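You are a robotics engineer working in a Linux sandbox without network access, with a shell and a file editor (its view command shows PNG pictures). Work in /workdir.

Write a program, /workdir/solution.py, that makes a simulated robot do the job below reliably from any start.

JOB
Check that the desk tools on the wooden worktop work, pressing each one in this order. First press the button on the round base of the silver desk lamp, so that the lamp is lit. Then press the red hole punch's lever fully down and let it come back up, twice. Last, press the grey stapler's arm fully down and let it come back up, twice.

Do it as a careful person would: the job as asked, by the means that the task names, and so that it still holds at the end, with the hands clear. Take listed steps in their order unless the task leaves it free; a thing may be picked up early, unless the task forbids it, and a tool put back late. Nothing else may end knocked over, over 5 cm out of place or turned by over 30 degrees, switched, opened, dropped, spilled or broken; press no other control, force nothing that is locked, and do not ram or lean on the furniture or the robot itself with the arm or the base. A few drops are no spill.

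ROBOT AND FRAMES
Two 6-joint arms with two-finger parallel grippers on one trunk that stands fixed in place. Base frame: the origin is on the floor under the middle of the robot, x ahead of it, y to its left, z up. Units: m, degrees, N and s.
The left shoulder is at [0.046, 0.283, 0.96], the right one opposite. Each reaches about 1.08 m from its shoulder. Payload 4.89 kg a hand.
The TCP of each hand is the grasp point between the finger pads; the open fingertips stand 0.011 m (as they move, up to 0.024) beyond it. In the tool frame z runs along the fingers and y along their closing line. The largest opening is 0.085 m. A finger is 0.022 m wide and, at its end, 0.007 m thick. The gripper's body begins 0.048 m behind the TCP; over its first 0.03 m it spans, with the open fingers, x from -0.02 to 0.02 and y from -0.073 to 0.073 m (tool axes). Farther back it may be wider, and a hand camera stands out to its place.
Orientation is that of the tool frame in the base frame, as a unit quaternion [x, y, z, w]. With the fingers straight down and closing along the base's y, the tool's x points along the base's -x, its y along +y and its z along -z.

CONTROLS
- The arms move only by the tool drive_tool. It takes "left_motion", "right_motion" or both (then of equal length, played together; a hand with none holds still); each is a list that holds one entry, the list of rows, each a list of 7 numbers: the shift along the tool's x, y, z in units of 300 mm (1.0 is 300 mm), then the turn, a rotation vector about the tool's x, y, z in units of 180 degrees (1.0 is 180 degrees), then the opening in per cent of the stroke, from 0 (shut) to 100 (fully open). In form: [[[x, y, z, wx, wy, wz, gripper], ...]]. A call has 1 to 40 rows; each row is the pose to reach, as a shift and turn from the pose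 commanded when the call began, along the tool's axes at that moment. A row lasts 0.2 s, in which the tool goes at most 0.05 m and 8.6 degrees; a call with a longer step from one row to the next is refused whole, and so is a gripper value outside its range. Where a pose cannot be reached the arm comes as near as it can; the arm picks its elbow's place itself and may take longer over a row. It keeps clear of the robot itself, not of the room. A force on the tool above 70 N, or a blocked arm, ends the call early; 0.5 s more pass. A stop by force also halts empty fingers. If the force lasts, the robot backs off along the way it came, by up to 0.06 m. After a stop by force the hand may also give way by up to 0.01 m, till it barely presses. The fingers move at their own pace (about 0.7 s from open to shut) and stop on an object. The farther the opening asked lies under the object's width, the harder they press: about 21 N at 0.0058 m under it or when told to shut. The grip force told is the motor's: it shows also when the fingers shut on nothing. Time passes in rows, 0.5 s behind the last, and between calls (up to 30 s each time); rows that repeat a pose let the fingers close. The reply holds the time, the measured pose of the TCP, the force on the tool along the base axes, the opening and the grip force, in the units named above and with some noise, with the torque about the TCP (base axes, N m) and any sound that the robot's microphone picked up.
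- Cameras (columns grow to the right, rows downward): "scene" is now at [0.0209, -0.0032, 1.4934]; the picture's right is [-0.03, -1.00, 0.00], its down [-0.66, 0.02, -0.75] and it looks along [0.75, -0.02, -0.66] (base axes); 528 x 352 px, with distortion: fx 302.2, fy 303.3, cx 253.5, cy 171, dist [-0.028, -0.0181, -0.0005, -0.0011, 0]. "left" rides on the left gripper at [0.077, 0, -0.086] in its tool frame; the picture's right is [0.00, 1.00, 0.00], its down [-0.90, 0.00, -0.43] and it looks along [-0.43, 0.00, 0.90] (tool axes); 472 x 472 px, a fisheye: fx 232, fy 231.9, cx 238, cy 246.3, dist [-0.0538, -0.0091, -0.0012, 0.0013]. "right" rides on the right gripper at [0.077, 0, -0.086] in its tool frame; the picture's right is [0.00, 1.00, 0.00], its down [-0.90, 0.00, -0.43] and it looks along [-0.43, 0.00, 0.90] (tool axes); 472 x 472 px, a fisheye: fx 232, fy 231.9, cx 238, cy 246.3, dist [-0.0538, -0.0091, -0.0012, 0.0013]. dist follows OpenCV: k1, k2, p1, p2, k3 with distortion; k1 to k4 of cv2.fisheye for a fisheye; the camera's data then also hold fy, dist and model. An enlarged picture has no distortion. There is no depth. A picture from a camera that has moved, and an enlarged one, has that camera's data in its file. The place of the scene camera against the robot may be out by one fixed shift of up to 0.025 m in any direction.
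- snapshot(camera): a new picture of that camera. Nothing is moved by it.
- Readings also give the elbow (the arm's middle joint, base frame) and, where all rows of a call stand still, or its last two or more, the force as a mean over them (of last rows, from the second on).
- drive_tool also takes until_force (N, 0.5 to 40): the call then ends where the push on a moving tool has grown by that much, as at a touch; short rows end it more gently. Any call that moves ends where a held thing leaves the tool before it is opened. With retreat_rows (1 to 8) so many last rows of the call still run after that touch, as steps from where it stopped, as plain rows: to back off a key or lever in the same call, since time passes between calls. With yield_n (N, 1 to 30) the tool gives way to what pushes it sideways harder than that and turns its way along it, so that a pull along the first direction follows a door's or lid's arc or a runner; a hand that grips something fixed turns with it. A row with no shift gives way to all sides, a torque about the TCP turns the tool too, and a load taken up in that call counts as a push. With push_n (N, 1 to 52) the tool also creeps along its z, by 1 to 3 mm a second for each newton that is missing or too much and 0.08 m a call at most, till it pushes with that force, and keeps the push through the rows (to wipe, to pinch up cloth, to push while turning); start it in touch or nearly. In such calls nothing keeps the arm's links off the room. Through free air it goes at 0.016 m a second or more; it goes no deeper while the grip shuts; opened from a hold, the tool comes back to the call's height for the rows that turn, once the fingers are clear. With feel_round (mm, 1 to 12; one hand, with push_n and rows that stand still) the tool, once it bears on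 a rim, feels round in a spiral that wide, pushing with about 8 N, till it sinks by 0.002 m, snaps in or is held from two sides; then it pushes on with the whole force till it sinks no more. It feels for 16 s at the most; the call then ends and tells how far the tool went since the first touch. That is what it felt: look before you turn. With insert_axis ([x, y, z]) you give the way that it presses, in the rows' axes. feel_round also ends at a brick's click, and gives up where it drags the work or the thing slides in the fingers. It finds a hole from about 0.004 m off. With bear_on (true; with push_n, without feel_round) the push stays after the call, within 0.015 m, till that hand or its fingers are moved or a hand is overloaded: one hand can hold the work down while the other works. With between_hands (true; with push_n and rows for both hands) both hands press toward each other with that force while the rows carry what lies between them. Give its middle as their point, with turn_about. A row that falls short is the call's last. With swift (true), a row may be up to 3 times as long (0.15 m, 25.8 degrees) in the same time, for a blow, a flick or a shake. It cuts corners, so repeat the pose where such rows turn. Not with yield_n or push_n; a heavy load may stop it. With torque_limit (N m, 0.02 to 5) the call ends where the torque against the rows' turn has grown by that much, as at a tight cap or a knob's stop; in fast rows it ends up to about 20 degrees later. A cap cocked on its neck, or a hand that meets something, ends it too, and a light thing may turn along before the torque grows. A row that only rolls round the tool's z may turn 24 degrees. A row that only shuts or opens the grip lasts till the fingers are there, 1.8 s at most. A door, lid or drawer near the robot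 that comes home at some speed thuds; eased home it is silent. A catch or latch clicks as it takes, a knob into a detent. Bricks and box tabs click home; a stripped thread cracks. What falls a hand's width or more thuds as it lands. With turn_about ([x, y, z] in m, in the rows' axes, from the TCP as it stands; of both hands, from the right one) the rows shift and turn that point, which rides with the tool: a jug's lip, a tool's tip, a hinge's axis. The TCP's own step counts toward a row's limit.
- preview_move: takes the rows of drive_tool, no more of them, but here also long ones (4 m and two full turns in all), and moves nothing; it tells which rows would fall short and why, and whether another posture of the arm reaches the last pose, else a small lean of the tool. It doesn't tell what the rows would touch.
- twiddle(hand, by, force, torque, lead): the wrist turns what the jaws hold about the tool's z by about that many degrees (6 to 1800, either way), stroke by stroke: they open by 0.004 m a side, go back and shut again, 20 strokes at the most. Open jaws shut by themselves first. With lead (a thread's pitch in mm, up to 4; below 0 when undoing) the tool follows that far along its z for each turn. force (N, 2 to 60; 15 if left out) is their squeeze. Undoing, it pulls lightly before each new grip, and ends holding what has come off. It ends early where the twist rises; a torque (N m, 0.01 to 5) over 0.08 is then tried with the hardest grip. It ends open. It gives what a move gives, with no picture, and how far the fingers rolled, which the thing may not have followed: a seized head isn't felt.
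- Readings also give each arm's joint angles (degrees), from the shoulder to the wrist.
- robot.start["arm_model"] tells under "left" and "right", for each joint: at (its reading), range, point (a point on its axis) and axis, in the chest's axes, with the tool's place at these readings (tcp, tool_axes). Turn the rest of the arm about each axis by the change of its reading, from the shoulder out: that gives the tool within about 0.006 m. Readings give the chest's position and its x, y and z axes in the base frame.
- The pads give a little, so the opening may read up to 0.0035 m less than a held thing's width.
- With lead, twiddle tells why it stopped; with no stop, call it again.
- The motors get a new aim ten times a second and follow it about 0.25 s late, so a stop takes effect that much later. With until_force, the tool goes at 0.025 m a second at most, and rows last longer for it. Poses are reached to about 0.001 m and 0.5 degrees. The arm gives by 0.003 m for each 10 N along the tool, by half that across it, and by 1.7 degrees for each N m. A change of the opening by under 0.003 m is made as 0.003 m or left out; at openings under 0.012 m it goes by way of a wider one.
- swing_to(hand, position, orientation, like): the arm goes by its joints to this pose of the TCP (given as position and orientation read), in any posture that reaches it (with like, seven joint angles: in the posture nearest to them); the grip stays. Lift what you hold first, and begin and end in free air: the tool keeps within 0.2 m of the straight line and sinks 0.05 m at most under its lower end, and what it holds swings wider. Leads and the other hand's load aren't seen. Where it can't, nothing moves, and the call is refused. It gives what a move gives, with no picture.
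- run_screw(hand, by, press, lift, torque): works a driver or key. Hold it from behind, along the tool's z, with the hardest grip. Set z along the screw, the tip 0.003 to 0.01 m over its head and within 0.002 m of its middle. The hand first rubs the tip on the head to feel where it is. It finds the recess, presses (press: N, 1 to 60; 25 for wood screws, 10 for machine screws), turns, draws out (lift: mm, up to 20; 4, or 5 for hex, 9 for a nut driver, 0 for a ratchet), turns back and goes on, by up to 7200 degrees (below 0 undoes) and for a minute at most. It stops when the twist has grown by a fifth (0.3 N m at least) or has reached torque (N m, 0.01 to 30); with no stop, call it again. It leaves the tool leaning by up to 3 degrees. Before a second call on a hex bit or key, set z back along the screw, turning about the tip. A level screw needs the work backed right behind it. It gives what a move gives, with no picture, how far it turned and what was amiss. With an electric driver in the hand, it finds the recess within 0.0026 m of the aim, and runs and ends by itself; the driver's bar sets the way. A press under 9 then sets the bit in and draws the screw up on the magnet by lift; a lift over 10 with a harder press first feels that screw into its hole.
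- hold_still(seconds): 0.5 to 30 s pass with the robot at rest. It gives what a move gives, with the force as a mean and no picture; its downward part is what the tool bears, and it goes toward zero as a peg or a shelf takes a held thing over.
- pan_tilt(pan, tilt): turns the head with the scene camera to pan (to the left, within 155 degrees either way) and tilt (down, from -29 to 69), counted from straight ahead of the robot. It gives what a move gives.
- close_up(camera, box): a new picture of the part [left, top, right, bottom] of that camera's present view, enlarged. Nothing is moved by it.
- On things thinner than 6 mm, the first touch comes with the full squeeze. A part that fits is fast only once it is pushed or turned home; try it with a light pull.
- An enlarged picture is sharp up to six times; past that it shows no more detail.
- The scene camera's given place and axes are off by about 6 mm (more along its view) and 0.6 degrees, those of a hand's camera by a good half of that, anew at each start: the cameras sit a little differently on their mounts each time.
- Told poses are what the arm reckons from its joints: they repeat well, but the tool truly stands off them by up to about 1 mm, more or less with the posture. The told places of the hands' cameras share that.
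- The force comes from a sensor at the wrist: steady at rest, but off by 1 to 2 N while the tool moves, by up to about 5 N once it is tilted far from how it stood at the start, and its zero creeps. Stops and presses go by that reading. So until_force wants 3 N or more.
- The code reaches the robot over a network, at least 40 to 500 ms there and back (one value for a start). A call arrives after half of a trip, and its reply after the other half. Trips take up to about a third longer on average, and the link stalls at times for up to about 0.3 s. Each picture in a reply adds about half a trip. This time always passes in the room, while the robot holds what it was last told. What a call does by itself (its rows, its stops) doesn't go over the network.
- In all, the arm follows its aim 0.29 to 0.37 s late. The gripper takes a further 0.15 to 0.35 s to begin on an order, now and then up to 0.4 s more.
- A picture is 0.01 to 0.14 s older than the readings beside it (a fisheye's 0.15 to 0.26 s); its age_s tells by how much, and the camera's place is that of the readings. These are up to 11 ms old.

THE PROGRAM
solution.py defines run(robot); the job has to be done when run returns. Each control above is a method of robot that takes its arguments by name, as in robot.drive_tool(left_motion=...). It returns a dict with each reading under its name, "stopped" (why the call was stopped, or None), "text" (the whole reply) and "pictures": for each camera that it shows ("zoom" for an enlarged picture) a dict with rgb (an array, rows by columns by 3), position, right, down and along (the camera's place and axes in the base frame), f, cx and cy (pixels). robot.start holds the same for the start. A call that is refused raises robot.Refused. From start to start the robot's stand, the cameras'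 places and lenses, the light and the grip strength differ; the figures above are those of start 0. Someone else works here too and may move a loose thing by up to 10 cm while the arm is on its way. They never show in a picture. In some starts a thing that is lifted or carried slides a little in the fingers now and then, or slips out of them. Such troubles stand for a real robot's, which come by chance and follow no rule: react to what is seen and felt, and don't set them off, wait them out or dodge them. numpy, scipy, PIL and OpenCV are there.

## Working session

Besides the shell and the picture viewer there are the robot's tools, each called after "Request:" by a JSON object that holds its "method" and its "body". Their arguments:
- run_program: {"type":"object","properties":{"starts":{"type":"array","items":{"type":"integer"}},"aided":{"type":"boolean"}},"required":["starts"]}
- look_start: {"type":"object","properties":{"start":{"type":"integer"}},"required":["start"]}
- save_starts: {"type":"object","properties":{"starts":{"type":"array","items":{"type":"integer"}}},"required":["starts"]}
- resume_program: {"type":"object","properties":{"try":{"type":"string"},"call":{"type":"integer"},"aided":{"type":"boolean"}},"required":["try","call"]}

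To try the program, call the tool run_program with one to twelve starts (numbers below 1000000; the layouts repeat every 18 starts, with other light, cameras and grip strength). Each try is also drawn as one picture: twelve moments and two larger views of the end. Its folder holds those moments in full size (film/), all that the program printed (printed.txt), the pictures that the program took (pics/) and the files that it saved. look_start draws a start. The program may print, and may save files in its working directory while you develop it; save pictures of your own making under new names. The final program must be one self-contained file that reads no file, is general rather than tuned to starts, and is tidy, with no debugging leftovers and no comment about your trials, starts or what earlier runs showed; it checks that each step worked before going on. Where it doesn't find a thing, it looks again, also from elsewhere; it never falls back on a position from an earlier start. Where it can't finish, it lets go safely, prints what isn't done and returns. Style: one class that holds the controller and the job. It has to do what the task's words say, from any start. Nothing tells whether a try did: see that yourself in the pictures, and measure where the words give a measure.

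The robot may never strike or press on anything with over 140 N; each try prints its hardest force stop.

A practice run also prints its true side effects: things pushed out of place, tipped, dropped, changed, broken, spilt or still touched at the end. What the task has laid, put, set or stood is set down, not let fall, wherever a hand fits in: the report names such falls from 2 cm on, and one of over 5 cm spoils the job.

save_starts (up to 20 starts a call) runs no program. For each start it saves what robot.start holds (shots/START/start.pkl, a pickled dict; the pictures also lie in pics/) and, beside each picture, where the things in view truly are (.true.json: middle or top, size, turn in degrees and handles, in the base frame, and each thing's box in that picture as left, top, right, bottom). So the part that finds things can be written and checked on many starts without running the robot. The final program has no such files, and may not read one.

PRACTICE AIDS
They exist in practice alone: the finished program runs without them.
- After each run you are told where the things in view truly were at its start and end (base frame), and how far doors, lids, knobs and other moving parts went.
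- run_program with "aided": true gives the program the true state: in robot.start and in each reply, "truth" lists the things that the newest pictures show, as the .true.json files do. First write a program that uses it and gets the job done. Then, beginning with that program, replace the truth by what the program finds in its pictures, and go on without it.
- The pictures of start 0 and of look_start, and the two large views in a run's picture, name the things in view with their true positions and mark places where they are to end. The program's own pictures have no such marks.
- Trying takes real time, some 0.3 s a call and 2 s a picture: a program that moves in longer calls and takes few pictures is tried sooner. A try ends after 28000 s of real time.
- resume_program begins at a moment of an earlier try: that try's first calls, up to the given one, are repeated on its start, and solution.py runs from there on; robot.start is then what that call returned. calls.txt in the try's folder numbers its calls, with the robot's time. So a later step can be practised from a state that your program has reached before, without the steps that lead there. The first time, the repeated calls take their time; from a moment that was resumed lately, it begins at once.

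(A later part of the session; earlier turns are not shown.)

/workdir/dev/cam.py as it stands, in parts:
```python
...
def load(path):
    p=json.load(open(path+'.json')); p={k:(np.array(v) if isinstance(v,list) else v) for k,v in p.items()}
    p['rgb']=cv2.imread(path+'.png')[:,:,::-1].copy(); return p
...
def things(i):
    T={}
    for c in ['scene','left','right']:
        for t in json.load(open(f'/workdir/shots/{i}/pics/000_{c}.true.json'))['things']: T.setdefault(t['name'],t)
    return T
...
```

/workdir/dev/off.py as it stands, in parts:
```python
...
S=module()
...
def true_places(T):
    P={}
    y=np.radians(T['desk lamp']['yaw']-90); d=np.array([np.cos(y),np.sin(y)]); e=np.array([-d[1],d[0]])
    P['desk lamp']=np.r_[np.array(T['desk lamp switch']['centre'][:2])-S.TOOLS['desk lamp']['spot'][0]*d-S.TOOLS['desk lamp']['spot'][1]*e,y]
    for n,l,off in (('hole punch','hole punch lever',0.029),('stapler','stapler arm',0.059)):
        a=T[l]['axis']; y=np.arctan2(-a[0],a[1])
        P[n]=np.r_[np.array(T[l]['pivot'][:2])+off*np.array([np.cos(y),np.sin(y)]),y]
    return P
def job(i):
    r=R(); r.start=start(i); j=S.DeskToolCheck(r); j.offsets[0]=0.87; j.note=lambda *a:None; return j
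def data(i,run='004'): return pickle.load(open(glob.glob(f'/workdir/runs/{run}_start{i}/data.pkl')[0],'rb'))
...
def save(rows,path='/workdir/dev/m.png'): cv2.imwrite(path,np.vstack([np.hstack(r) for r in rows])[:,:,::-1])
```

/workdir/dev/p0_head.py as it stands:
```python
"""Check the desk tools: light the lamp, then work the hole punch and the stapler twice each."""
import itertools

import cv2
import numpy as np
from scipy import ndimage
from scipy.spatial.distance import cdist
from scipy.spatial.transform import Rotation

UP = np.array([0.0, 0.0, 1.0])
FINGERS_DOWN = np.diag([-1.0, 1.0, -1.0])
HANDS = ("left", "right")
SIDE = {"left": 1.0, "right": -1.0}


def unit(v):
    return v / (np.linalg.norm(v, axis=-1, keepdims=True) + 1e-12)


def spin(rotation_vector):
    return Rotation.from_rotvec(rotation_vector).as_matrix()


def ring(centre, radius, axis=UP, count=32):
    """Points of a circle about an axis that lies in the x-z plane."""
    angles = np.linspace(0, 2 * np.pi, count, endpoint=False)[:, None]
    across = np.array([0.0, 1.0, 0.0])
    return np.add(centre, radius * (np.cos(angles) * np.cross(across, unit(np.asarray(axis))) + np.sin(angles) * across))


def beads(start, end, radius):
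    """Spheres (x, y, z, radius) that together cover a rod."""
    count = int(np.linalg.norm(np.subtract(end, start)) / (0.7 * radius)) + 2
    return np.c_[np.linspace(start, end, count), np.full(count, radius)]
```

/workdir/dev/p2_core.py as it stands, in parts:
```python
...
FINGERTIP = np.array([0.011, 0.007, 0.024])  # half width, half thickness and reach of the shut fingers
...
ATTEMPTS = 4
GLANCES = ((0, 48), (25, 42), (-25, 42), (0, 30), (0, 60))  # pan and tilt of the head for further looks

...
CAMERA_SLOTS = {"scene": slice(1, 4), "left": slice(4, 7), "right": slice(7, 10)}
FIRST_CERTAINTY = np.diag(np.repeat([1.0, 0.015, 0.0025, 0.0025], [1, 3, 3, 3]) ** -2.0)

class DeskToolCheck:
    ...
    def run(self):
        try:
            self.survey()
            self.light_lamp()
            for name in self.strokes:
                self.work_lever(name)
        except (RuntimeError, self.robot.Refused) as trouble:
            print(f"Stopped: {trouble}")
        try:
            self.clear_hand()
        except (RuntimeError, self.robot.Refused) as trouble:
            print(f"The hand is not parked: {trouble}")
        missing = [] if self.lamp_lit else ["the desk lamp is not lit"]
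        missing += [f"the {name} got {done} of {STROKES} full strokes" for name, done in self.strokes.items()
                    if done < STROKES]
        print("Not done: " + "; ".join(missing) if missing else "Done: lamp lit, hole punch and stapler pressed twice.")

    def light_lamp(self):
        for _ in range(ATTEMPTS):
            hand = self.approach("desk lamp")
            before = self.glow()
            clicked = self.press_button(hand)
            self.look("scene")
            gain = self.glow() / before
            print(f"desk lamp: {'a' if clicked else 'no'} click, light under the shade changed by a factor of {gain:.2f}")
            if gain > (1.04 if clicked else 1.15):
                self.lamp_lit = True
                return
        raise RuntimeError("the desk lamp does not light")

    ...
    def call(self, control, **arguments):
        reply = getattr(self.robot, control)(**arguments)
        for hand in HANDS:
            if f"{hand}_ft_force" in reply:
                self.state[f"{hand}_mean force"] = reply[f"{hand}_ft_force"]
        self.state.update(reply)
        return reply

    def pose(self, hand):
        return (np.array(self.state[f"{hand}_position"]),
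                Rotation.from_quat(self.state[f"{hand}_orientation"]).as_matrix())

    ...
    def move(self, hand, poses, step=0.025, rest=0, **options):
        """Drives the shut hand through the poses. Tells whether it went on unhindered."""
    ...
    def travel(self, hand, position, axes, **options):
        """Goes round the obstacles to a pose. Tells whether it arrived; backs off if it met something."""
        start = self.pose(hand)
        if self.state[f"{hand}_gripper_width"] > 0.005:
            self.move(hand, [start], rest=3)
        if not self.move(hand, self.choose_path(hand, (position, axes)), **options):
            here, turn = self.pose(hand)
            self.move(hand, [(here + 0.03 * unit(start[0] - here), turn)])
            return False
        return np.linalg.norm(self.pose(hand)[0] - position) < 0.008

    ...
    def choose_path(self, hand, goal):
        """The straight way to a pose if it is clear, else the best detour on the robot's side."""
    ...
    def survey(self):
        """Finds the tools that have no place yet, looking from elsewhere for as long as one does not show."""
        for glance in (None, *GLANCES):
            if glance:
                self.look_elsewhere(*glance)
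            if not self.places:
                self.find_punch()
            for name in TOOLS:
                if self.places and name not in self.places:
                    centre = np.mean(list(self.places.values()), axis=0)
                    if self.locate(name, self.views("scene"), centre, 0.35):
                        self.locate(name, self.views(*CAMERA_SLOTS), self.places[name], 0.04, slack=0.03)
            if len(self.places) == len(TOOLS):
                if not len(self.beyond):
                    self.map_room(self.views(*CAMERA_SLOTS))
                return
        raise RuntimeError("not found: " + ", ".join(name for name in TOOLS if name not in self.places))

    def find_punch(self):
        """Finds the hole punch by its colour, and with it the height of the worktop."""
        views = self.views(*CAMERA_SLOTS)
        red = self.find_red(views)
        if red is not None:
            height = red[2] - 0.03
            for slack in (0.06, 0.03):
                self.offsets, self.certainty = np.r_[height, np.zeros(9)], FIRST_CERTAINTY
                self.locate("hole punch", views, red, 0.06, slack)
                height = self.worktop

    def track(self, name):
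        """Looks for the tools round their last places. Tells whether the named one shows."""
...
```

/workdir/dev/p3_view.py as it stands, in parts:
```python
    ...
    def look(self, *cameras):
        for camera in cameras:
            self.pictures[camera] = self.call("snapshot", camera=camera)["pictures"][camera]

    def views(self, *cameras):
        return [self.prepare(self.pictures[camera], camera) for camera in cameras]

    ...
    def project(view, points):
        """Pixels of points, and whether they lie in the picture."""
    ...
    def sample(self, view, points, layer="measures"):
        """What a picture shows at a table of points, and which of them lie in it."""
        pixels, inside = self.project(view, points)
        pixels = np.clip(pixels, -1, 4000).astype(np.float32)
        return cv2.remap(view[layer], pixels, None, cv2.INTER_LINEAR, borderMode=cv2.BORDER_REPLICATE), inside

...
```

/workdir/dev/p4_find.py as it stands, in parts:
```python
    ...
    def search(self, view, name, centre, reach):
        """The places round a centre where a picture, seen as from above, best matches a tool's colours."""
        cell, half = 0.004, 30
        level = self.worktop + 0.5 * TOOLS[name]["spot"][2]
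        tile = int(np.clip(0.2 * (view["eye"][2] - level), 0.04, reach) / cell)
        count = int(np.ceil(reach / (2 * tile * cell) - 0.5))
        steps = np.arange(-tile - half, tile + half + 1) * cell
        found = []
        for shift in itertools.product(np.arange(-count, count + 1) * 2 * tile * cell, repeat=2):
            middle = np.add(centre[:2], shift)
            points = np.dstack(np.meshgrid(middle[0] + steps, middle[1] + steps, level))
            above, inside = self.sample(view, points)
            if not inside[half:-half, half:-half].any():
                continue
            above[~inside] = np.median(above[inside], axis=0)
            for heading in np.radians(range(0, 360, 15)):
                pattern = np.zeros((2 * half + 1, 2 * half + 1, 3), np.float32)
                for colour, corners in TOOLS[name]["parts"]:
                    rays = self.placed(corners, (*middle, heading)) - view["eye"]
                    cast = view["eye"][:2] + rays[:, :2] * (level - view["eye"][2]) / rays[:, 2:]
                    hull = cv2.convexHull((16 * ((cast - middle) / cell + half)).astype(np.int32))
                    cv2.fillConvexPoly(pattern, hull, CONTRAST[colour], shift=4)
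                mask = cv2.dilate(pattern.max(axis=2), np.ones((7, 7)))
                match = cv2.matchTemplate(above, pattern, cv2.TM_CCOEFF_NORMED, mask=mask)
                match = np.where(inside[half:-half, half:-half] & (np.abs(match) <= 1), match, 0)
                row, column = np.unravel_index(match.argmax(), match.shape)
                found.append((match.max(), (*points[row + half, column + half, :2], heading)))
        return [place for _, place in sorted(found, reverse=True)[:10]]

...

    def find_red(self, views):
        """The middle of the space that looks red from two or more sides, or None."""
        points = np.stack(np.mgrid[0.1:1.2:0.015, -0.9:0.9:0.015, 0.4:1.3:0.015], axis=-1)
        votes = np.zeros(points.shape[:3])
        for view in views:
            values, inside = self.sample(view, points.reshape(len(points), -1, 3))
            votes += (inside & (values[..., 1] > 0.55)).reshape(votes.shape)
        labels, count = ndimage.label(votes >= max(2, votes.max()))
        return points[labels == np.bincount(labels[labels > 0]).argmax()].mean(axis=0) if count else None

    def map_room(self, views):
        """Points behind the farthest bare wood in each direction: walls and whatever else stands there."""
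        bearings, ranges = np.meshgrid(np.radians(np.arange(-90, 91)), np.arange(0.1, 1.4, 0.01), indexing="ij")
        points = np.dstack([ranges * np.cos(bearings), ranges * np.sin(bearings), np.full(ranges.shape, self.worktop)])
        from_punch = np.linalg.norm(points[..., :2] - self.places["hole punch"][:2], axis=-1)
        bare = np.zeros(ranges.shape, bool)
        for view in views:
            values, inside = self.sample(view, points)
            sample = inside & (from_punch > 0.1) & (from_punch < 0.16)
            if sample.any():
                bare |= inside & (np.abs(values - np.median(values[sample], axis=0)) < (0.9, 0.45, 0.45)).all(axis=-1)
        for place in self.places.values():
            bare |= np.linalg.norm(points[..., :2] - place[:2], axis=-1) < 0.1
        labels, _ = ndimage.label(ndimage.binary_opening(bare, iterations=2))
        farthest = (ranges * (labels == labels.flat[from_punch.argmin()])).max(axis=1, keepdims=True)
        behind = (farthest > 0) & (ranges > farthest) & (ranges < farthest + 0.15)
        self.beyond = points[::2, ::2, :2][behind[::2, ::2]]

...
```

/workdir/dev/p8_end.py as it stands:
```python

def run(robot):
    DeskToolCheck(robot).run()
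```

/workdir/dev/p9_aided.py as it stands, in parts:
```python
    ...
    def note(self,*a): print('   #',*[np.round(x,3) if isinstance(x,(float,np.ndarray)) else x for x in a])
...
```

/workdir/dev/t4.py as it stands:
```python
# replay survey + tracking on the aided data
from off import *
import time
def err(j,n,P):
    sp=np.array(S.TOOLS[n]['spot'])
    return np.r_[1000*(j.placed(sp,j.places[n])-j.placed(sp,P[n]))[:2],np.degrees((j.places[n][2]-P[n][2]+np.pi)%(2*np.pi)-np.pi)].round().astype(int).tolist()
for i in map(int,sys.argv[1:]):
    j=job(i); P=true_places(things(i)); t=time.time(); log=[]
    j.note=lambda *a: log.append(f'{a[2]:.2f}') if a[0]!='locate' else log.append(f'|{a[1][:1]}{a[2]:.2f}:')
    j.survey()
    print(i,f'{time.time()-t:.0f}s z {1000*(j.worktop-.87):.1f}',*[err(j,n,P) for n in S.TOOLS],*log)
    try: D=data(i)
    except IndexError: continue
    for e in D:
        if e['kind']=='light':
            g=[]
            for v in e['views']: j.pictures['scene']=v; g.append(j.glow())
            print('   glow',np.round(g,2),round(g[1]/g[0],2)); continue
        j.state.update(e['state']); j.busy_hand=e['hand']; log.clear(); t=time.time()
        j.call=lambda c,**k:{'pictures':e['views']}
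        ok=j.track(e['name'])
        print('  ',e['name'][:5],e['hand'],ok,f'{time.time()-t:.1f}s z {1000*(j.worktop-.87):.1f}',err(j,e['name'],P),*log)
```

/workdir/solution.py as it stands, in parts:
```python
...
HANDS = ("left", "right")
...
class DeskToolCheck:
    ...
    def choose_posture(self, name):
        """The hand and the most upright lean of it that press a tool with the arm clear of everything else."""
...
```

View /workdir/dev/m.png

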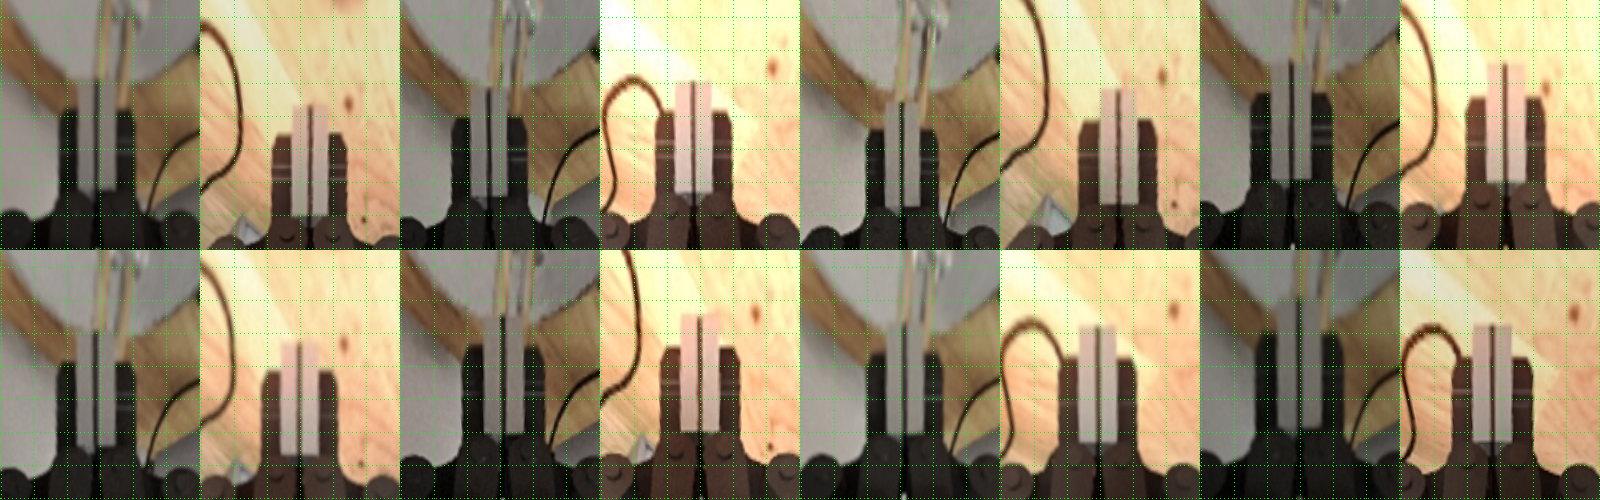

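```bash
cd /workdir/dev; python3 - <<'EOF'
s=open('p4_find.py').read()
a=s.index('    def find_red(')
s=s[:a]+'''    def sight_fingers(self, hand):
        """Corrects the place of a hand's camera by where it sees the dark fingers round their shut pads."""
        self.look(hand)
        view, = self.views(hand)
        position, axes = self.pose(hand)
        y, z = np.meshgrid(np.arange(-60, 61) * 0.0005, np.arange(-70, 71) * 0.0005)
        points = position + np.dstack([np.full(y.shape, FINGERTIP[0]), y, z]) @ axes.T
        dark = (np.abs(y) < 0.0117) & (z < 0.0128) & ((np.abs(y) > 0.0057) | (z < -0.0122))
        match = cv2.matchTemplate(self.sample(view, points)[0][..., 0], dark[30:-30, 26:-26].astype(np.float32),
                                  cv2.TM_CCOEFF_NORMED)
        row, column = np.unravel_index(match.argmax(), match.shape)
        self.note("fingers", hand, match.max(), (row - 30) * 0.5, (column - 26) * 0.5)
        if match.max() > 0.6:
            line = unit(points[row + 40, column + 34] - view["eye"])
            slopes = np.zeros((3, len(self.offsets)))
            slopes[:, CAMERA_SLOTS[hand]] = view["mount"]
            weighted = slopes.T @ (np.eye(3) - np.outer(line, line)) / 0.0007 ** 2
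            self.certainty = self.certainty + weighted @ slopes
            self.offsets = self.offsets + np.linalg.solve(self.certainty, weighted @ (points[70, 60] - view["eye"]))

'''+s[a:]
open('p4_find.py','w').write(s)
s=open('p2_core.py').read()
s=s.replace('''            self.move(hand, [start], rest=3)
        if not self.move(hand, self.choose_path(hand, (position, axes)), **options):''','''            self.move(hand, [start], rest=3)
            self.sight_fingers(hand)
        if not self.move(hand, self.choose_path(hand, (position, axes)), rest=1, **options):''')
s=s.replace("[1.0, 0.015, 0.0025, 0.0025]","[1.0, 0.015, 0.003, 0.003]")
open('p2_core.py','w').write(s)
s=open('t4.py').read()
s=s.replace("        ok=j.track(e['name'])","""        if e['hand'] and e['hand'] not in done: done.add(e['hand']); j.sight_fingers(e['hand'])
        ok=j.track(e['name'])
        if not e['hand']: continue""").replace("    for e in D:","    done=set()\n    for e in D:").replace("            print('   glow',np.round(g,2),round(g[1]/g[0],2)); continue","            continue")
open('t4.py','w').write(s)
EOF
(python3 t4.py 1 2 6 7 > a.txt 2>&1 &  python3 t4.py 10 12 14 17 > b.txt 2>&1; wait); cut -c1-70 a.txt b.txt
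```

```text
1 12s z -3.4 [5, 0, 1] [4, 2, 0] [4, 2, 0] |h0.99: 0.99 0.97 0.94 |h0.
   desk  right True 3.2s z -3.1 [3, 0, 1] 0.86 |d0.97: 0.96 0.97
   desk  right True 5.1s z -3.0 [3, 0, 0] |d0.97: 0.91 0.97
   hole  left True 3.0s z -2.0 [1, 0, 0] 0.86 |h0.97: 0.97 0.96
   hole  left True 4.8s z -1.9 [1, -1, 0] |h0.97: 0.97 0.96
   stapl left True 3.1s z -1.9 [-1, 1, 0] |s0.93: 0.93 0.87
   stapl left True 4.9s z -1.8 [-1, 2, 0] |s0.94: 0.94 0.94
2 9s z -3.6 [1, -6, 1] [1, -4, 0] [3, -5, 0] |h0.99: 0.99 0.91 0.97 |h
   desk  right True 3.0s z -0.8 [1, -2, 0] 0.88 |d0.97: 0.96 0.97
   desk  right True 4.7s z -0.3 [0, -1, 0] |d0.98: 0.98 0.98
   hole  left True 2.9s z -1.0 [0, -3, 0] 0.82 |h0.96: 0.96 0.94
   hole  left True 4.6s z -0.8 [1, -4, -1] |h0.96: 0.96 0.96
   stapl left True 3.0s z -0.8 [1, -3, 0] |s0.92: 0.92 0.46
   stapl left True 4.7s z -0.8 [1, -3, 0] |s0.94: 0.94 0.92
6 9s z -5.8 [6, -2, 1] [5, 1, 0] [7, 2, 0] |h0.99: 0.99 0.98 0.96 |h0.
   desk  right True 3.0s z -7.4 [6, -2, 0] 0.84 |d0.97: 0.97 0.96
   desk  right True 4.7s z -7.2 [5, -1, 0] |d0.98: 0.98 0.94
   hole  left True 2.9s z -3.7 [0, -2, 0] 0.87 |h0.97: 0.97 0.96
   hole  left True 4.6s z -3.9 [0, -2, 0] |h0.97: 0.97 0.95
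   stapl left True 3.0s z -3.8 [0, 0, 0] |s0.90: 0.90 0.88
   stapl left True 4.8s z -3.6 [0, 2, 0] |s0.92: 0.92 0.92
7 12s z -6.0 [-1, -4, 1] [-1, -1, -1] [0, 1, -1] |h0.98: 0.98 0.79 0.9
   desk  right True 3.2s z -1.4 [-2, 0, 0] 0.86 |d0.98: 0.95 0.98
   desk  right True 5.0s z -0.6 [-2, 0, 0] |d0.97: 0.96 0.97
   hole  left True 3.1s z 0.9 [-1, 1, 0] 0.87 |h0.95: 0.95 0.95
   hole  left True 4.8s z 1.0 [0, 0, -1] |h0.95: 0.95 0.94
   stapl left True 3.0s z 1.0 [-1, 0, 0] |s0.92: 0.92 0.85
   stapl left True 4.8s z 0.9 [0, 0, 0] |s0.94: 0.94 0.92
10 12s z -2.2 [1, -3, 1] [0, -1, 0] [0, -1, 0] |h0.99: 0.99 0.91 0.97 
   desk  right True 3.1s z -1.9 [-1, -1, 0] 0.87 |d0.96: 0.96 0.95
   desk  right True 5.0s z -1.6 [-1, 0, 0] |d0.98: 0.97 0.98
   hole  left True 3.1s z -2.8 [-1, 0, 0] 0.88 |h0.97: 0.97 0.94
   hole  left True 4.8s z -2.7 [0, -1, -1] |h0.97: 0.97 0.95
   stapl left True 3.1s z -2.5 [-2, 2, 0] |s0.92: 0.92 0.85
   stapl left True 4.9s z -2.5 [-2, 2, 0] |s0.94: 0.94 0.91
12 12s z -1.5 [-4, 0, 1] [-2, 1, 0] [-2, 0, 0] |h0.99: 0.99 0.93 0.97 
   desk  right True 2.9s z -0.8 [-4, -1, 0] 0.84 |d0.97: 0.95 0.97
   desk  right True 4.7s z -0.0 [-4, 0, 0] |d0.97: 0.97 0.97
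   hole  left True 2.9s z -0.5 [-1, 1, 0] 0.89 |h0.97: 0.97 0.95
   hole  left True 4.8s z -0.5 [-1, 0, 0] |h0.97: 0.97 0.96
   stapl left True 3.0s z -0.5 [-2, 1, 0] |s0.90: 0.90 0.87
   stapl left True 4.7s z -0.6 [-1, 1, 0] |s0.94: 0.92 0.94
14 11s z 2.3 [-3, 1, 1] [0, -1, 0] [-2, -1, 0] |h0.99: 0.99 0.97 0.97 
   desk  right True 2.9s z 2.5 [0, 0, 1] 0.88 |d0.96: 0.96 0.96
   desk  right True 4.7s z 2.6 [0, 0, 0] |d0.97: 0.97 0.94
   hole  left True 3.0s z 0.7 [0, -2, 0] 0.84 |h0.96: 0.96 0.95
   hole  left True 4.7s z 0.6 [1, -3, -1] |h0.96: 0.96 0.95
   stapl left True 3.0s z 0.6 [-2, -1, 1] |s0.91: 0.91 0.47
   stapl left True 4.9s z 0.6 [-1, -1, 0] |s0.93: 0.93 0.93
17 12s z 5.4 [-7, -2, 1] [-4, -1, 0] [-5, -2, 0] |h0.99: 0.99 0.91 0.9
   desk  right True 3.1s z 5.4 [-8, -1, 0] 0.77 |d0.97: 0.97 0.97
   desk  right True 5.0s z 5.2 [-7, -1, 0] |d0.98: 0.98 0.97
   hole  left True 3.1s z 3.0 [-1, 1, 0] 0.88 |h0.97: 0.97 0.96
   hole  left True 4.8s z 2.5 [0, 0, -1] |h0.97: 0.97 0.96
   stapl left True 3.0s z 2.4 [-3, 0, 0] |s0.90: 0.90 0.50
   stapl left True 4.9s z 2.4 [-3, 0, 0] |s0.95: 0.93 0.95
```

```bash
cd /workdir/dev; python3 - <<'EOF'
s=open('p4_find.py').read()
a=s.index('    def sight_fingers('); b=s.index('    def find_red(')
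s=s[:a]+'''    def learn(self, slopes, misfit):
        """Takes further measurements of the shared unknowns in; slopes and misfit are in units of their errors."""
        self.certainty = self.certainty + slopes.T @ slopes
        self.offsets = self.offsets + np.linalg.solve(self.certainty, slopes.T @ misfit)

    def sight_fingers(self, hand):
        """Corrects the place of a hand's camera by where and how large it sees the shut fingers."""
        view, = self.views(hand)
        position, axes = self.pose(hand)
        y, z = np.meshgrid(np.arange(-100, 101) * 0.0003, np.arange(-110, 111) * 0.0003)
        side = position + np.dstack([np.full(y.shape, FINGERTIP[0]), y, z]) @ axes.T
        dark = (np.abs(y) < 0.0117) & (z < 0.0128) & ((np.abs(y) > 0.0057) | (z < -0.0122))
        pattern, middle = dark[44:-44, 44:-44].astype(np.float32), side[110, 100]
        matches = []
        for scale in np.linspace(0.88, 1.12, 25):
            points = middle + scale * (side - middle)
            match = cv2.matchTemplate(self.sample(view, points)[0][..., 0], pattern, cv2.TM_CCOEFF_NORMED)
            row, column = np.unravel_index(match.argmax(), match.shape)
            matches.append((match.max(), (points[row + 66, column + 56] - view["eye"]) / scale))
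        score, line = max(matches, key=lambda match: match[0])
        self.note("fingers", hand, score, 1000 * (middle - line - view["eye"]) @ view["mount"])
        if score > 0.6:
            weight = (np.eye(3) - 0.7 * np.outer(unit(line), unit(line))) / 0.0007
            slopes = np.zeros((3, len(self.offsets)))
            slopes[:, CAMERA_SLOTS[hand]] = weight @ view["mount"]
            self.learn(slopes, weight @ (middle - line - view["eye"]))

'''+s[b:]
open('p4_find.py','w').write(s)
s=open('p2_core.py').read()
s=s.replace('''        if self.state[f"{hand}_gripper_width"] > 0.005:
            self.move(hand, [start], rest=3)
            self.sight_fingers(hand)
''','')
s=s.replace('''            self.survey()
            self.light_lamp()''','''            self.shut_hands()
            self.survey()
            self.light_lamp()''')
s=s.replace('''    def light_lamp(self):''','''    def shut_hands(self):
        """The shut fingers do the pressing, and serve the hands' cameras as a mark."""
        self.call("drive_tool", **{f"{hand}_motion": [[[0.0] * 7] * 4] for hand in HANDS})
        self.look(*HANDS)
        for hand in HANDS:
            self.sight_fingers(hand)

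    def light_lamp(self):''')
s=s.replace('''            height = red[2] - 0.03
            for slack in (0.06, 0.03):
                self.offsets, self.certainty = np.r_[height, np.zeros(9)], FIRST_CERTAINTY
''','''            height, cameras, certainty = red[2] - 0.03, self.offsets[1:], self.certainty
            for slack in (0.06, 0.03):
                self.offsets, self.certainty = np.r_[height, cameras], certainty
''')
open('p2_core.py','w').write(s)
s=open('t4.py').read()
s=s.replace("    j.survey()","""    st=dict(j.state); pics=dict(j.pictures); nt=j.note; j.note=lambda *a: print('     ',a[1],round(a[2],2),a[3].round(1))
    D=[e for e in data(i) if e['kind']=='track' and e['hand']]
    for e in (D[0],D[4]):
        j.state.update(e['state']); j.pictures=dict(e['views']); j.sight_fingers(e['hand'])
    j.state=st; j.pictures=pics; j.note=nt
    j.survey()""").replace("        if e['hand'] and e['hand'] not in done: done.add(e['hand']); j.sight_fingers(e['hand'])\n","").replace("        if not e['hand']: continue","        k+=1\n        if k%3: continue").replace("done=set()","k=0")
open('t4.py','w').write(s)
EOF
(python3 t4.py 1 2 6 7 > a.txt 2>&1 &  python3 t4.py 10 12 14 17 > b.txt 2>&1; wait); cut -c1-56 a.txt b.txt
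```

```text
      right 0.89 [ 0.9 -1.  -4.4]
      left 0.88 [-3.  -4.9  0.5]
1 12s z -1.3 [2, 1, 1] [2, 2, 1] [1, 1, 0] |h0.99: 0.99 
   desk  right True 4.9s z -1.1 [0, 0, 0] |d0.97: 0.93 0
   hole  left True 5.1s z -1.3 [1, 0, 0] |h0.97: 0.97 0.
   stapl left True 5.0s z -1.3 [-2, 2, 0] |s0.95: 0.94 0
      right 0.89 [ 3.6 -2.2 -3.4]
      left 0.88 [ 2.1 -1.3 -3.6]
2 9s z -0.9 [-2, -3, 1] [-1, -2, 0] [-1, -3, 0] |h0.99: 
   desk  right True 5.1s z -0.1 [-2, -1, 0] |d0.98: 0.98
   hole  left True 5.1s z -0.7 [1, -2, -1] |h0.96: 0.96 
   stapl left True 5.1s z -0.6 [-1, -1, 0] |s0.94: 0.94 
      right 0.88 [-0.6 -5.  -4.7]
      left 0.88 [-5.4 -2.1  1.4]
6 10s z -2.2 [1, -3, 1] [2, -1, 0] [2, -1, 0] |h0.99: 0.
   desk  right True 5.1s z -1.9 [0, -1, 0] |d0.98: 0.98 
   hole  left True 4.8s z -2.8 [0, -1, -1] |h0.97: 0.97 
   stapl left True 4.8s z -2.6 [-1, 3, 0] |s0.93: 0.92 0
      right 0.89 [ 2.7  2.4 -0.4]
      left 0.88 [-1.5  1.2 -2.4]
7 12s z 2.1 [-2, -1, 1] [-1, -1, 0] [-1, -2, 0] |h0.98: 
   desk  right True 4.5s z 2.9 [-3, 0, 0] |d0.96: 0.92 0
   hole  left True 4.7s z 2.0 [0, 1, -1] |h0.95: 0.95 0.
   stapl left True 4.5s z 1.9 [-1, 0, 0] |s0.94: 0.94 0.
      right 0.88 [ 1.2 -0.6  1.4]
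      left 0.89 [ 0.3 -2.8 -0.7]
10 12s z -3.0 [-1, -2, 1] [-1, 0, 0] [0, 1, 0] |h0.99: 0
   desk  right True 5.0s z -2.7 [-1, 0, 0] |d0.97: 0.97 
   hole  left True 5.0s z -2.5 [0, -1, -1] |h0.97: 0.97 
   stapl left True 5.0s z -2.3 [-2, 2, 0] |s0.94: 0.94 0
      right 0.87 [-0.9  2.1  1.6]
      left 0.89 [ 0.3  1.3 -2.7]
12 13s z -1.0 [-3, -1, 1] [-1, 0, 0] [-1, 0, 0] |h0.99: 
   desk  right True 5.1s z -0.1 [-3, 0, 0] |d0.97: 0.97 
   hole  left True 5.1s z -0.4 [-1, 1, 0] |h0.97: 0.97 0
   stapl left True 5.2s z -0.5 [-2, 1, 0] |s0.94: 0.92 0
      right 0.89 [-1.5 -0.2 -6. ]
      left 0.87 [ 0.9 -0.6 -1.9]
14 12s z 2.2 [-3, 0, 1] [-1, -1, 0] [-2, -1, 0] |h0.99: 
   desk  right True 4.9s z 2.4 [-1, 0, 0] |d0.97: 0.97 0
   hole  left True 4.7s z 1.3 [0, -2, -1] |h0.96: 0.96 0
   stapl left True 4.8s z 1.3 [-2, -1, 0] |s0.93: 0.93 0
      right 0.89 [0.3 4.6 6.9]
      left 0.87 [2.4 0.2 1. ]
17 12s z 0.9 [-3, -2, 0] [-1, 0, 0] [-2, 0, -1] |h0.99: 
   desk  right True 4.5s z 0.9 [-3, -1, 0] |d0.98: 0.98 
   hole  left True 4.5s z 0.4 [0, 0, -1] |h0.97: 0.97 0.
   stapl left True 4.6s z 0.4 [-2, 0, 0] |s0.95: 0.93 0.
```

```bash
cd /workdir/dev
cat > t7.py <<'EOF'
from off import *
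import time
ims=[]
for i in map(int,sys.argv[2:]):
    j=job(i); j.survey(); v,=j.views('scene'); im=v['rgb'].copy()
    px,ins=j.project(v,np.c_[j.beyond,np.full(len(j.beyond),j.worktop)])
    for p in px[ins]: cv2.circle(im,tuple(p.round().astype(int).tolist()),1,(0,255,0),-1)
    ims.append(im); log=[]; j.note=lambda *a: log.append(f'{a[1][0]}{a[2]:.2f}{a[3].round().astype(int).tolist()}')
    t=time.time()
    for n in S.TOOLS: j.choose_posture(n)
    print(i,len(j.beyond),f'{time.time()-t:.1f}s',*log)
pickle.dump(ims,open(sys.argv[1],'wb'))
EOF
(python3 t7.py a.pkl 0 1 2 3 4 5 6 7 8 > a.txt 2>&1 &  python3 t7.py b.pkl 9 10 11 12 13 14 15 16 17 > b.txt 2>&1; wait); cat a.txt b.txt
python3 - <<'EOF'
from off import *
ims=pickle.load(open('a.pkl','rb'))+pickle.load(open('b.pkl','rb'))
ims=[im[40:340,60:500] for im in ims]
save([ims[k:k+4] for k in range(0,16,4)])
EOF
```

```text
0 210 2.2s l2.33[48, 180, -20] r0.28[24, 180, 20] l0.78[24, 90, -40] r1.70[40, 180, 0] l0.16[8, 90, 0] rinf[0, 0, -60]
1 258 2.1s l2.38[48, 180, -20] r0.35[24, 180, 20] l0.66[24, 90, -40] r1.88[40, 180, 0] l0.08[8, 90, 0] rinf[0, 0, -60]
2 255 2.4s l2.90[48, 60, -20] r2.61[24, 180, 0] l0.82[24, 90, -40] r1.61[40, 180, -20] l0.23[8, 90, 0] rinf[0, 0, -60]
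3 335 2.3s l2.33[48, 180, -20] r0.28[24, 180, 20] l0.79[24, 90, -40] r1.70[40, 180, 0] l0.16[8, 90, 0] rinf[0, 0, -60]
4 276 2.4s l2.43[48, 180, -20] r0.35[24, 180, 20] l0.66[24, 90, -40] r1.90[40, 180, 0] l0.08[8, 90, 0] rinf[0, 0, -60]
5 218 2.2s l2.71[56, 180, 60] r0.20[24, 180, 20] l0.84[24, 90, -40] r1.62[40, 180, 0] l0.24[8, 90, 0] rinf[0, 0, -60]
6 304 2.3s l2.32[48, 180, -20] r0.28[24, 180, 20] l0.73[24, 90, -40] r1.68[40, 180, -20] l0.15[8, 30, 0] rinf[0, 0, -60]
7 305 2.4s l2.44[48, 180, -20] r0.34[24, 180, 20] l0.67[24, 90, -40] r1.88[40, 180, 0] l0.08[8, 30, 0] rinf[0, 0, -60]
8 278 2.4s l2.69[56, 180, 60] r0.21[24, 180, 20] l0.84[24, 90, -40] r1.65[40, 180, 0] l0.23[8, 90, 0] rinf[0, 0, -60]
9 296 2.3s l2.33[48, 180, 40] r0.29[24, 180, 20] l0.76[24, 90, -40] r1.72[40, 180, 0] l0.16[8, 90, 0] rinf[0, 0, -60]
10 255 2.3s l2.43[48, 180, -20] r0.35[24, 180, 20] l0.67[24, 90, -40] r1.89[40, 180, 0] l0.09[8, 90, 0] rinf[0, 0, -60]
11 248 2.3s l2.70[56, 180, 60] r0.21[24, 180, 20] l0.84[24, 90, -40] r1.64[40, 180, 0] l0.23[8, 90, 0] rinf[0, 0, -60]
12 276 2.3s l2.34[48, 180, -20] r0.28[24, 180, 20] l0.74[24, 90, -40] r1.70[40, 180, -20] l0.15[8, 90, 0] rinf[0, 0, -60]
13 207 2.0s l2.44[48, 180, -20] r0.36[24, 180, 20] l0.73[24, 90, -40] r1.94[40, 180, 0] l0.09[8, 90, 0] rinf[0, 0, -60]
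14 264 2.2s l2.69[56, 180, 60] r0.21[24, 180, 20] l0.86[24, 90, -40] r1.65[40, 180, 0] l0.23[8, 90, 0] rinf[0, 0, -60]
15 264 2.0s l2.70[56, 180, 60] r0.21[24, 180, 20] l0.82[24, 90, -40] r1.64[40, 180, 0] l0.23[8, 90, 0] rinf[0, 0, -60]
16 248 2.2s l2.70[56, 180, 60] r0.21[24, 180, 20] l0.83[24, 90, -40] r1.64[40, 180, 0] l0.23[8, 90, 0] rinf[0, 0, -60]
17 246 2.2s l2.70[56, 180, 60] r0.21[24, 180, 20] l0.83[24, 90, -40] r1.64[40, 180, 0] l0.23[8, 90, 0] rinf[0, 0, -60]
```

View /workdir/dev/m.png

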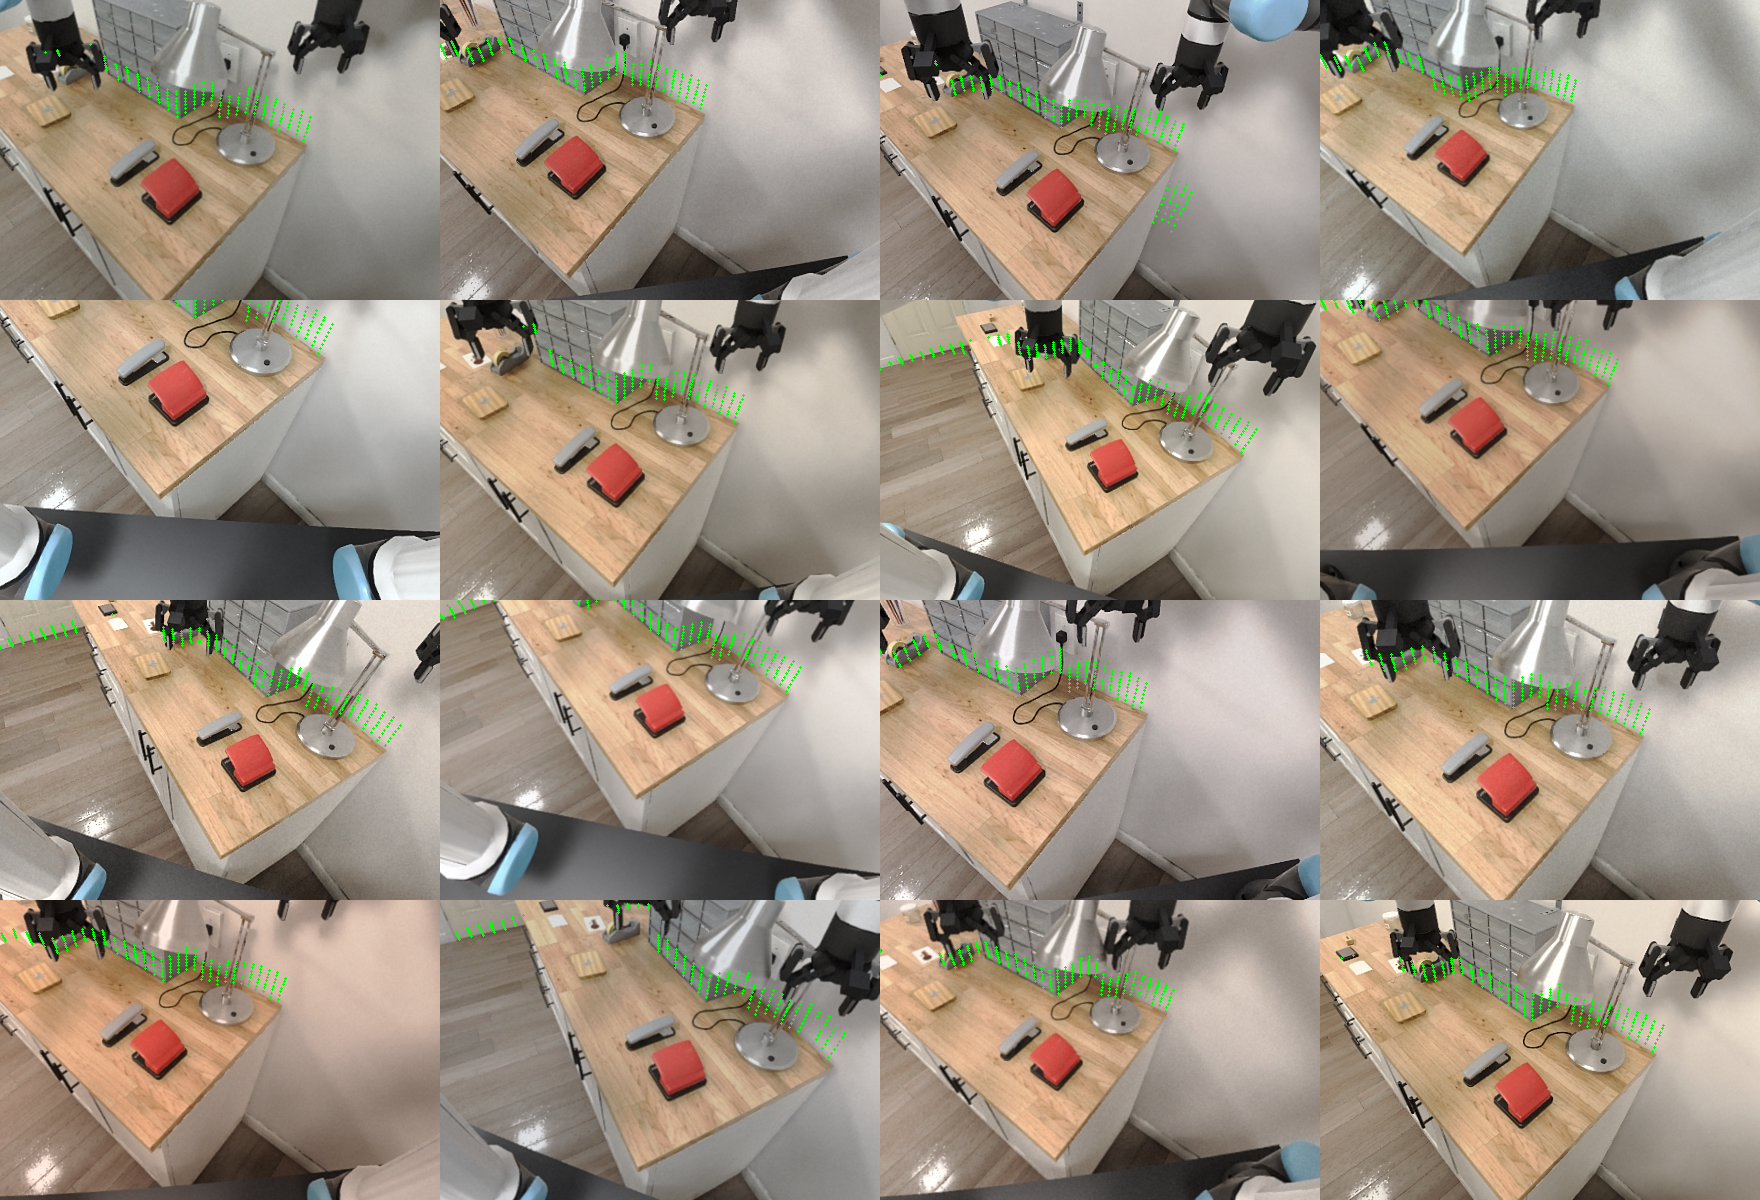

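```bash
cd /workdir/dev; cat > t8.py <<'EOF'
from off import *
rows=[]
for i in (2,6,12,13):
    j=job(i); j.places=true_places(things(i)); row=[]
    x,y=np.meshgrid(np.arange(1.3,0.1,-0.005),np.arange(0.8,-0.7,-0.005),indexing='ij')
    pts=np.dstack([x,y,np.full(x.shape,0.87)]); fp=np.linalg.norm(pts[...,:2]-j.places['hole punch'][:2],axis=-1)
    for v in j.views('scene','left','right'):
        val,ins=j.sample(v,pts); rgb=j.sample(v,pts,'rgb')[0]*ins[...,None]
        d=np.abs(val-np.median(val[ins&(fp>0.1)&(fp<0.16)],axis=0))
        m=np.dstack([(d<t).all(-1)&ins for t in((0.9,0.45,0.45),(0.7,0.25,0.35),(0.5,0.2,0.25))]).astype(np.uint8)*255
        row+=[rgb.astype(np.uint8),m]
    rows.append(row)
save(rows)
EOF
python3 t8.py
```

```text
(no output)
```

View /workdir/dev/m.png

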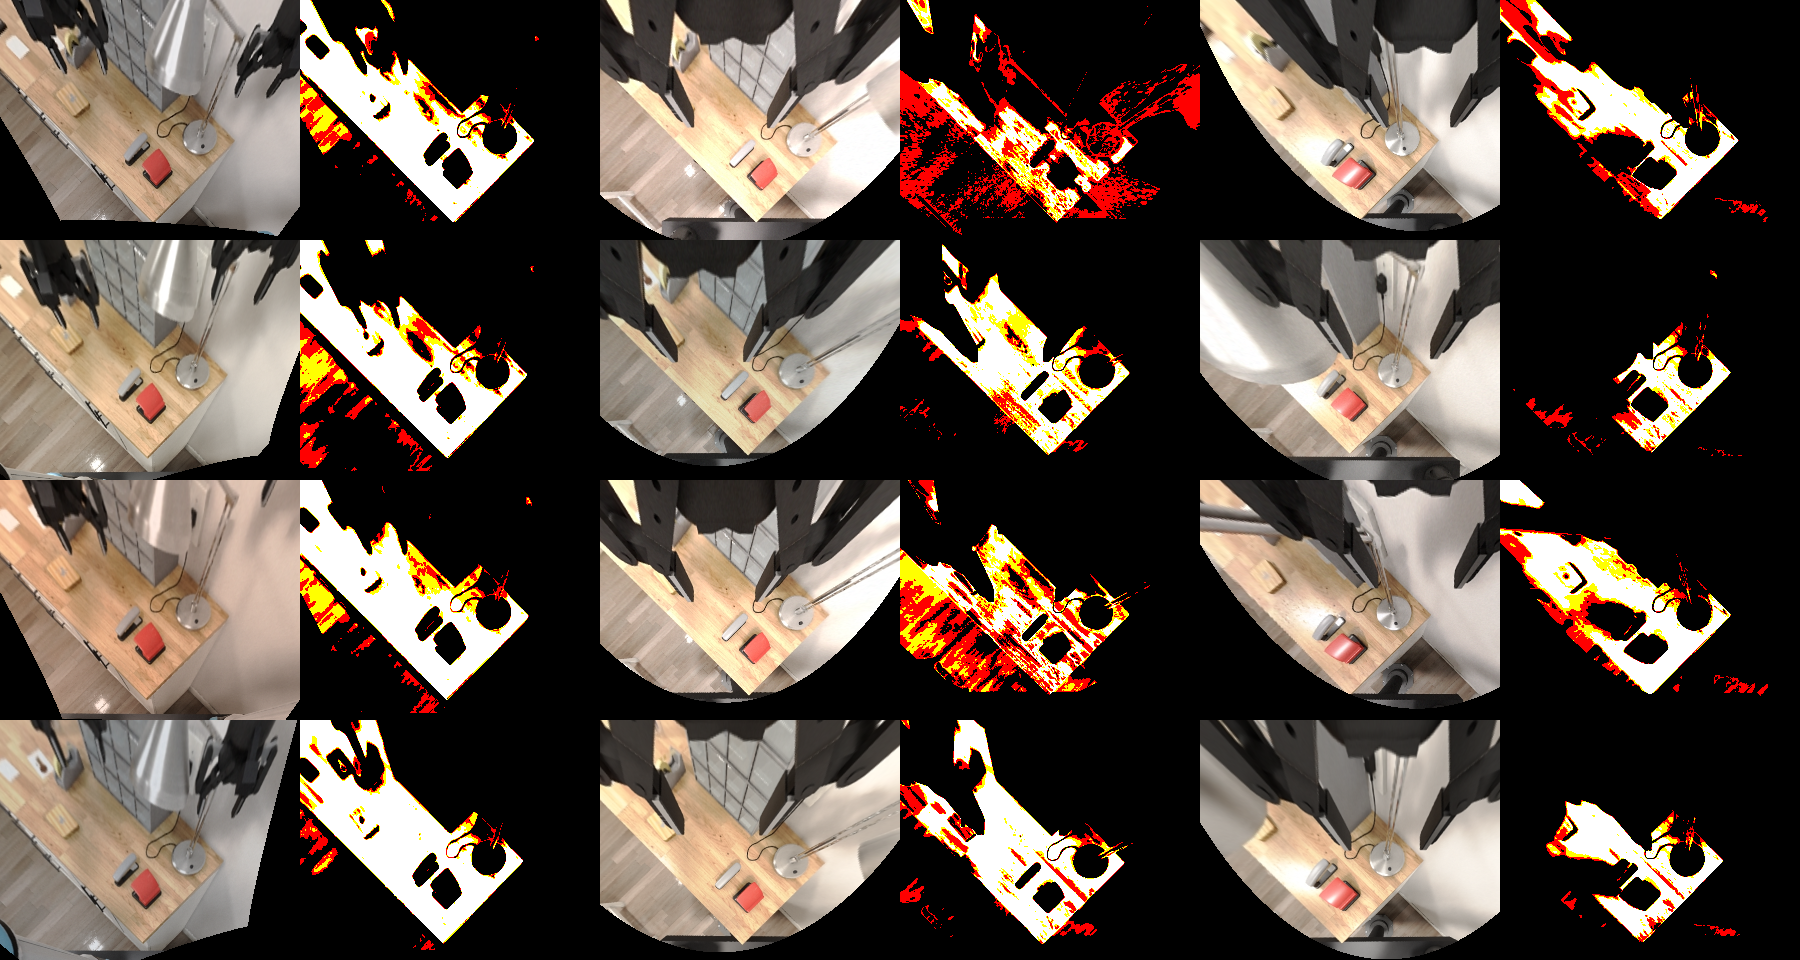

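```bash
cd /workdir/dev; python3 - <<'EOF'
s=open('p4_find.py').read()
a=s.index('    def map_room('); b=s.index('        for place in self.places.values():')
s=s[:a]+'''    def map_room(self):
        """Marks what lies behind the farthest bare wood in each direction: walls and whatever else stands there."""
        bearings, ranges = np.meshgrid(np.radians(np.arange(-90, 91)), np.arange(0.1, 1.4, 0.01), indexing="ij")
        points = np.dstack([ranges * np.cos(bearings), ranges * np.sin(bearings), np.full(ranges.shape, self.worktop)])
        from_punch = np.linalg.norm(points[..., :2] - self.places["hole punch"][:2], axis=-1)
        values, inside = self.sample(*self.views("scene"), points)
        wood = np.median(values[(from_punch > 0.1) & (from_punch < 0.16)], axis=0)
        bare = inside & (np.abs(values - wood) < (0.75, 0.3, 0.38)).all(axis=-1)
'''+s[b:]
open('p4_find.py','w').write(s)
s=open('p2_core.py').read()
s=s.replace("self.map_room(self.views(*CAMERA_SLOTS))","self.map_room()")
s=s.replace('''            self.shut_hands()
''','''            self.get_ready()
''')
a=s.index('    def shut_hands'); b=s.index('    def light_lamp')
s=s[:a]+'''    def get_ready(self):
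        """Faces the work and shuts the fingers, which do the pressing and serve the hands' cameras as a mark."""
        self.call("pan_tilt", pan=0, tilt=45)
        self.call("drive_tool", **{f"{hand}_motion": [[[0.0] * 7] * 4] for hand in HANDS})
        self.look(*CAMERA_SLOTS)
        for hand in HANDS:
            self.sight_fingers(hand)

'''+s[b:]
s=s.replace("GLANCES = ((0, 48), (25, 42), (-25, 42), (0, 30), (0, 60))","GLANCES = ((25, 45), (-25, 45), (0, 28), (0, 62))")
open('p2_core.py','w').write(s)
EOF
cat > p9_dev.py <<'EOF'

    def note(self,*a):
        open('log.txt','a').write(f"{self.state.get('t')} # "+' '.join(str(np.round(x,4) if isinstance(x,(float,np.ndarray)) else x) for x in a)+'\n')
    def trace(self,hand,tag):
        s=self.state
        self.note('.',tag,s[hand+'_position'],s[hand+'_mean force'],s['stopped'],[l for l in s['text'].splitlines() if l.startswith('heard')])

EOF
cat > mk.sh <<'EOF'
#!/bin/bash
cd /workdir/dev
if [ "$1" = dev ]; then cat p0_head.py p1_shapes.py p1b_colours.py p2_core.py p3_view.py p4_find.py p9_dev.py ${2:-p8_end.py} > ../solution.py
else cat p0_head.py p1_shapes.py p1b_colours.py p2_core.py p3_view.py p4_find.py p8_end.py | grep -v -E '^\s*self\.(note|trace)\(' > ../solution.py; fi
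python3 -m py_compile ../solution.py; rm -rf ../__pycache__
EOF
chmod +x mk.sh; ./mk.sh dev
(python3 t7.py a.pkl 0 1 2 3 4 5 6 7 8 > a.txt 2>&1 &  python3 t7.py b.pkl 9 10 11 12 13 14 15 16 17 > b.txt 2>&1; wait); cat a.txt b.txt | awk '{print $1,$2,$7,$8,$9,$10,$11,$12,$16,$17,$18}'
```

```text
0 244 r0.28[24, 180, 20] l0.78[24, 90, -40] l0.16[8, 90, 0]
1 253 r0.35[24, 180, 20] l0.66[24, 90, -40] l0.08[8, 90, 0]
2 236 r0.20[24, 180, 20] l0.82[24, 90, -40] l0.23[8, 90, 0]
3 246 r0.28[24, 180, 20] l0.79[24, 90, -40] l0.16[8, 90, 0]
4 248 r0.35[24, 180, 20] l0.66[24, 90, -40] l0.08[8, 90, 0]
5 230 r0.20[24, 180, 20] l0.84[24, 90, -40] l0.24[8, 90, 0]
6 243 r0.28[24, 180, 20] l0.73[24, 90, -40] l0.15[8, 30, 0]
7 262 r0.34[24, 180, 20] l0.67[24, 90, -40] l0.08[8, 30, 0]
8 218 r0.21[24, 180, 20] l0.84[24, 90, -40] l0.23[8, 90, 0]
9 245 r0.29[24, 180, 20] l0.76[24, 90, -40] l0.16[8, 90, 0]
10 248 r0.35[24, 180, 20] l0.67[24, 90, -40] l0.09[8, 90, 0]
11 260 r0.21[24, 180, 20] l0.84[24, 90, -40] l0.23[8, 90, 0]
12 248 r0.28[24, 180, 20] l0.74[24, 90, -40] l0.15[8, 90, 0]
13 251 r0.36[24, 180, 20] l0.73[24, 90, -40] l0.09[8, 90, 0]
14 216 r0.21[24, 180, 20] l0.86[24, 90, -40] l0.23[8, 90, 0]
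15 265 r0.21[24, 180, 20] l0.82[24, 90, -40] l0.23[8, 90, 0]
16 226 r0.21[24, 180, 20] l0.83[24, 90, -40] l0.23[8, 90, 0]
17 263 r0.21[24, 180, 20] l0.83[24, 90, -40] l0.23[8, 90, 0]
```

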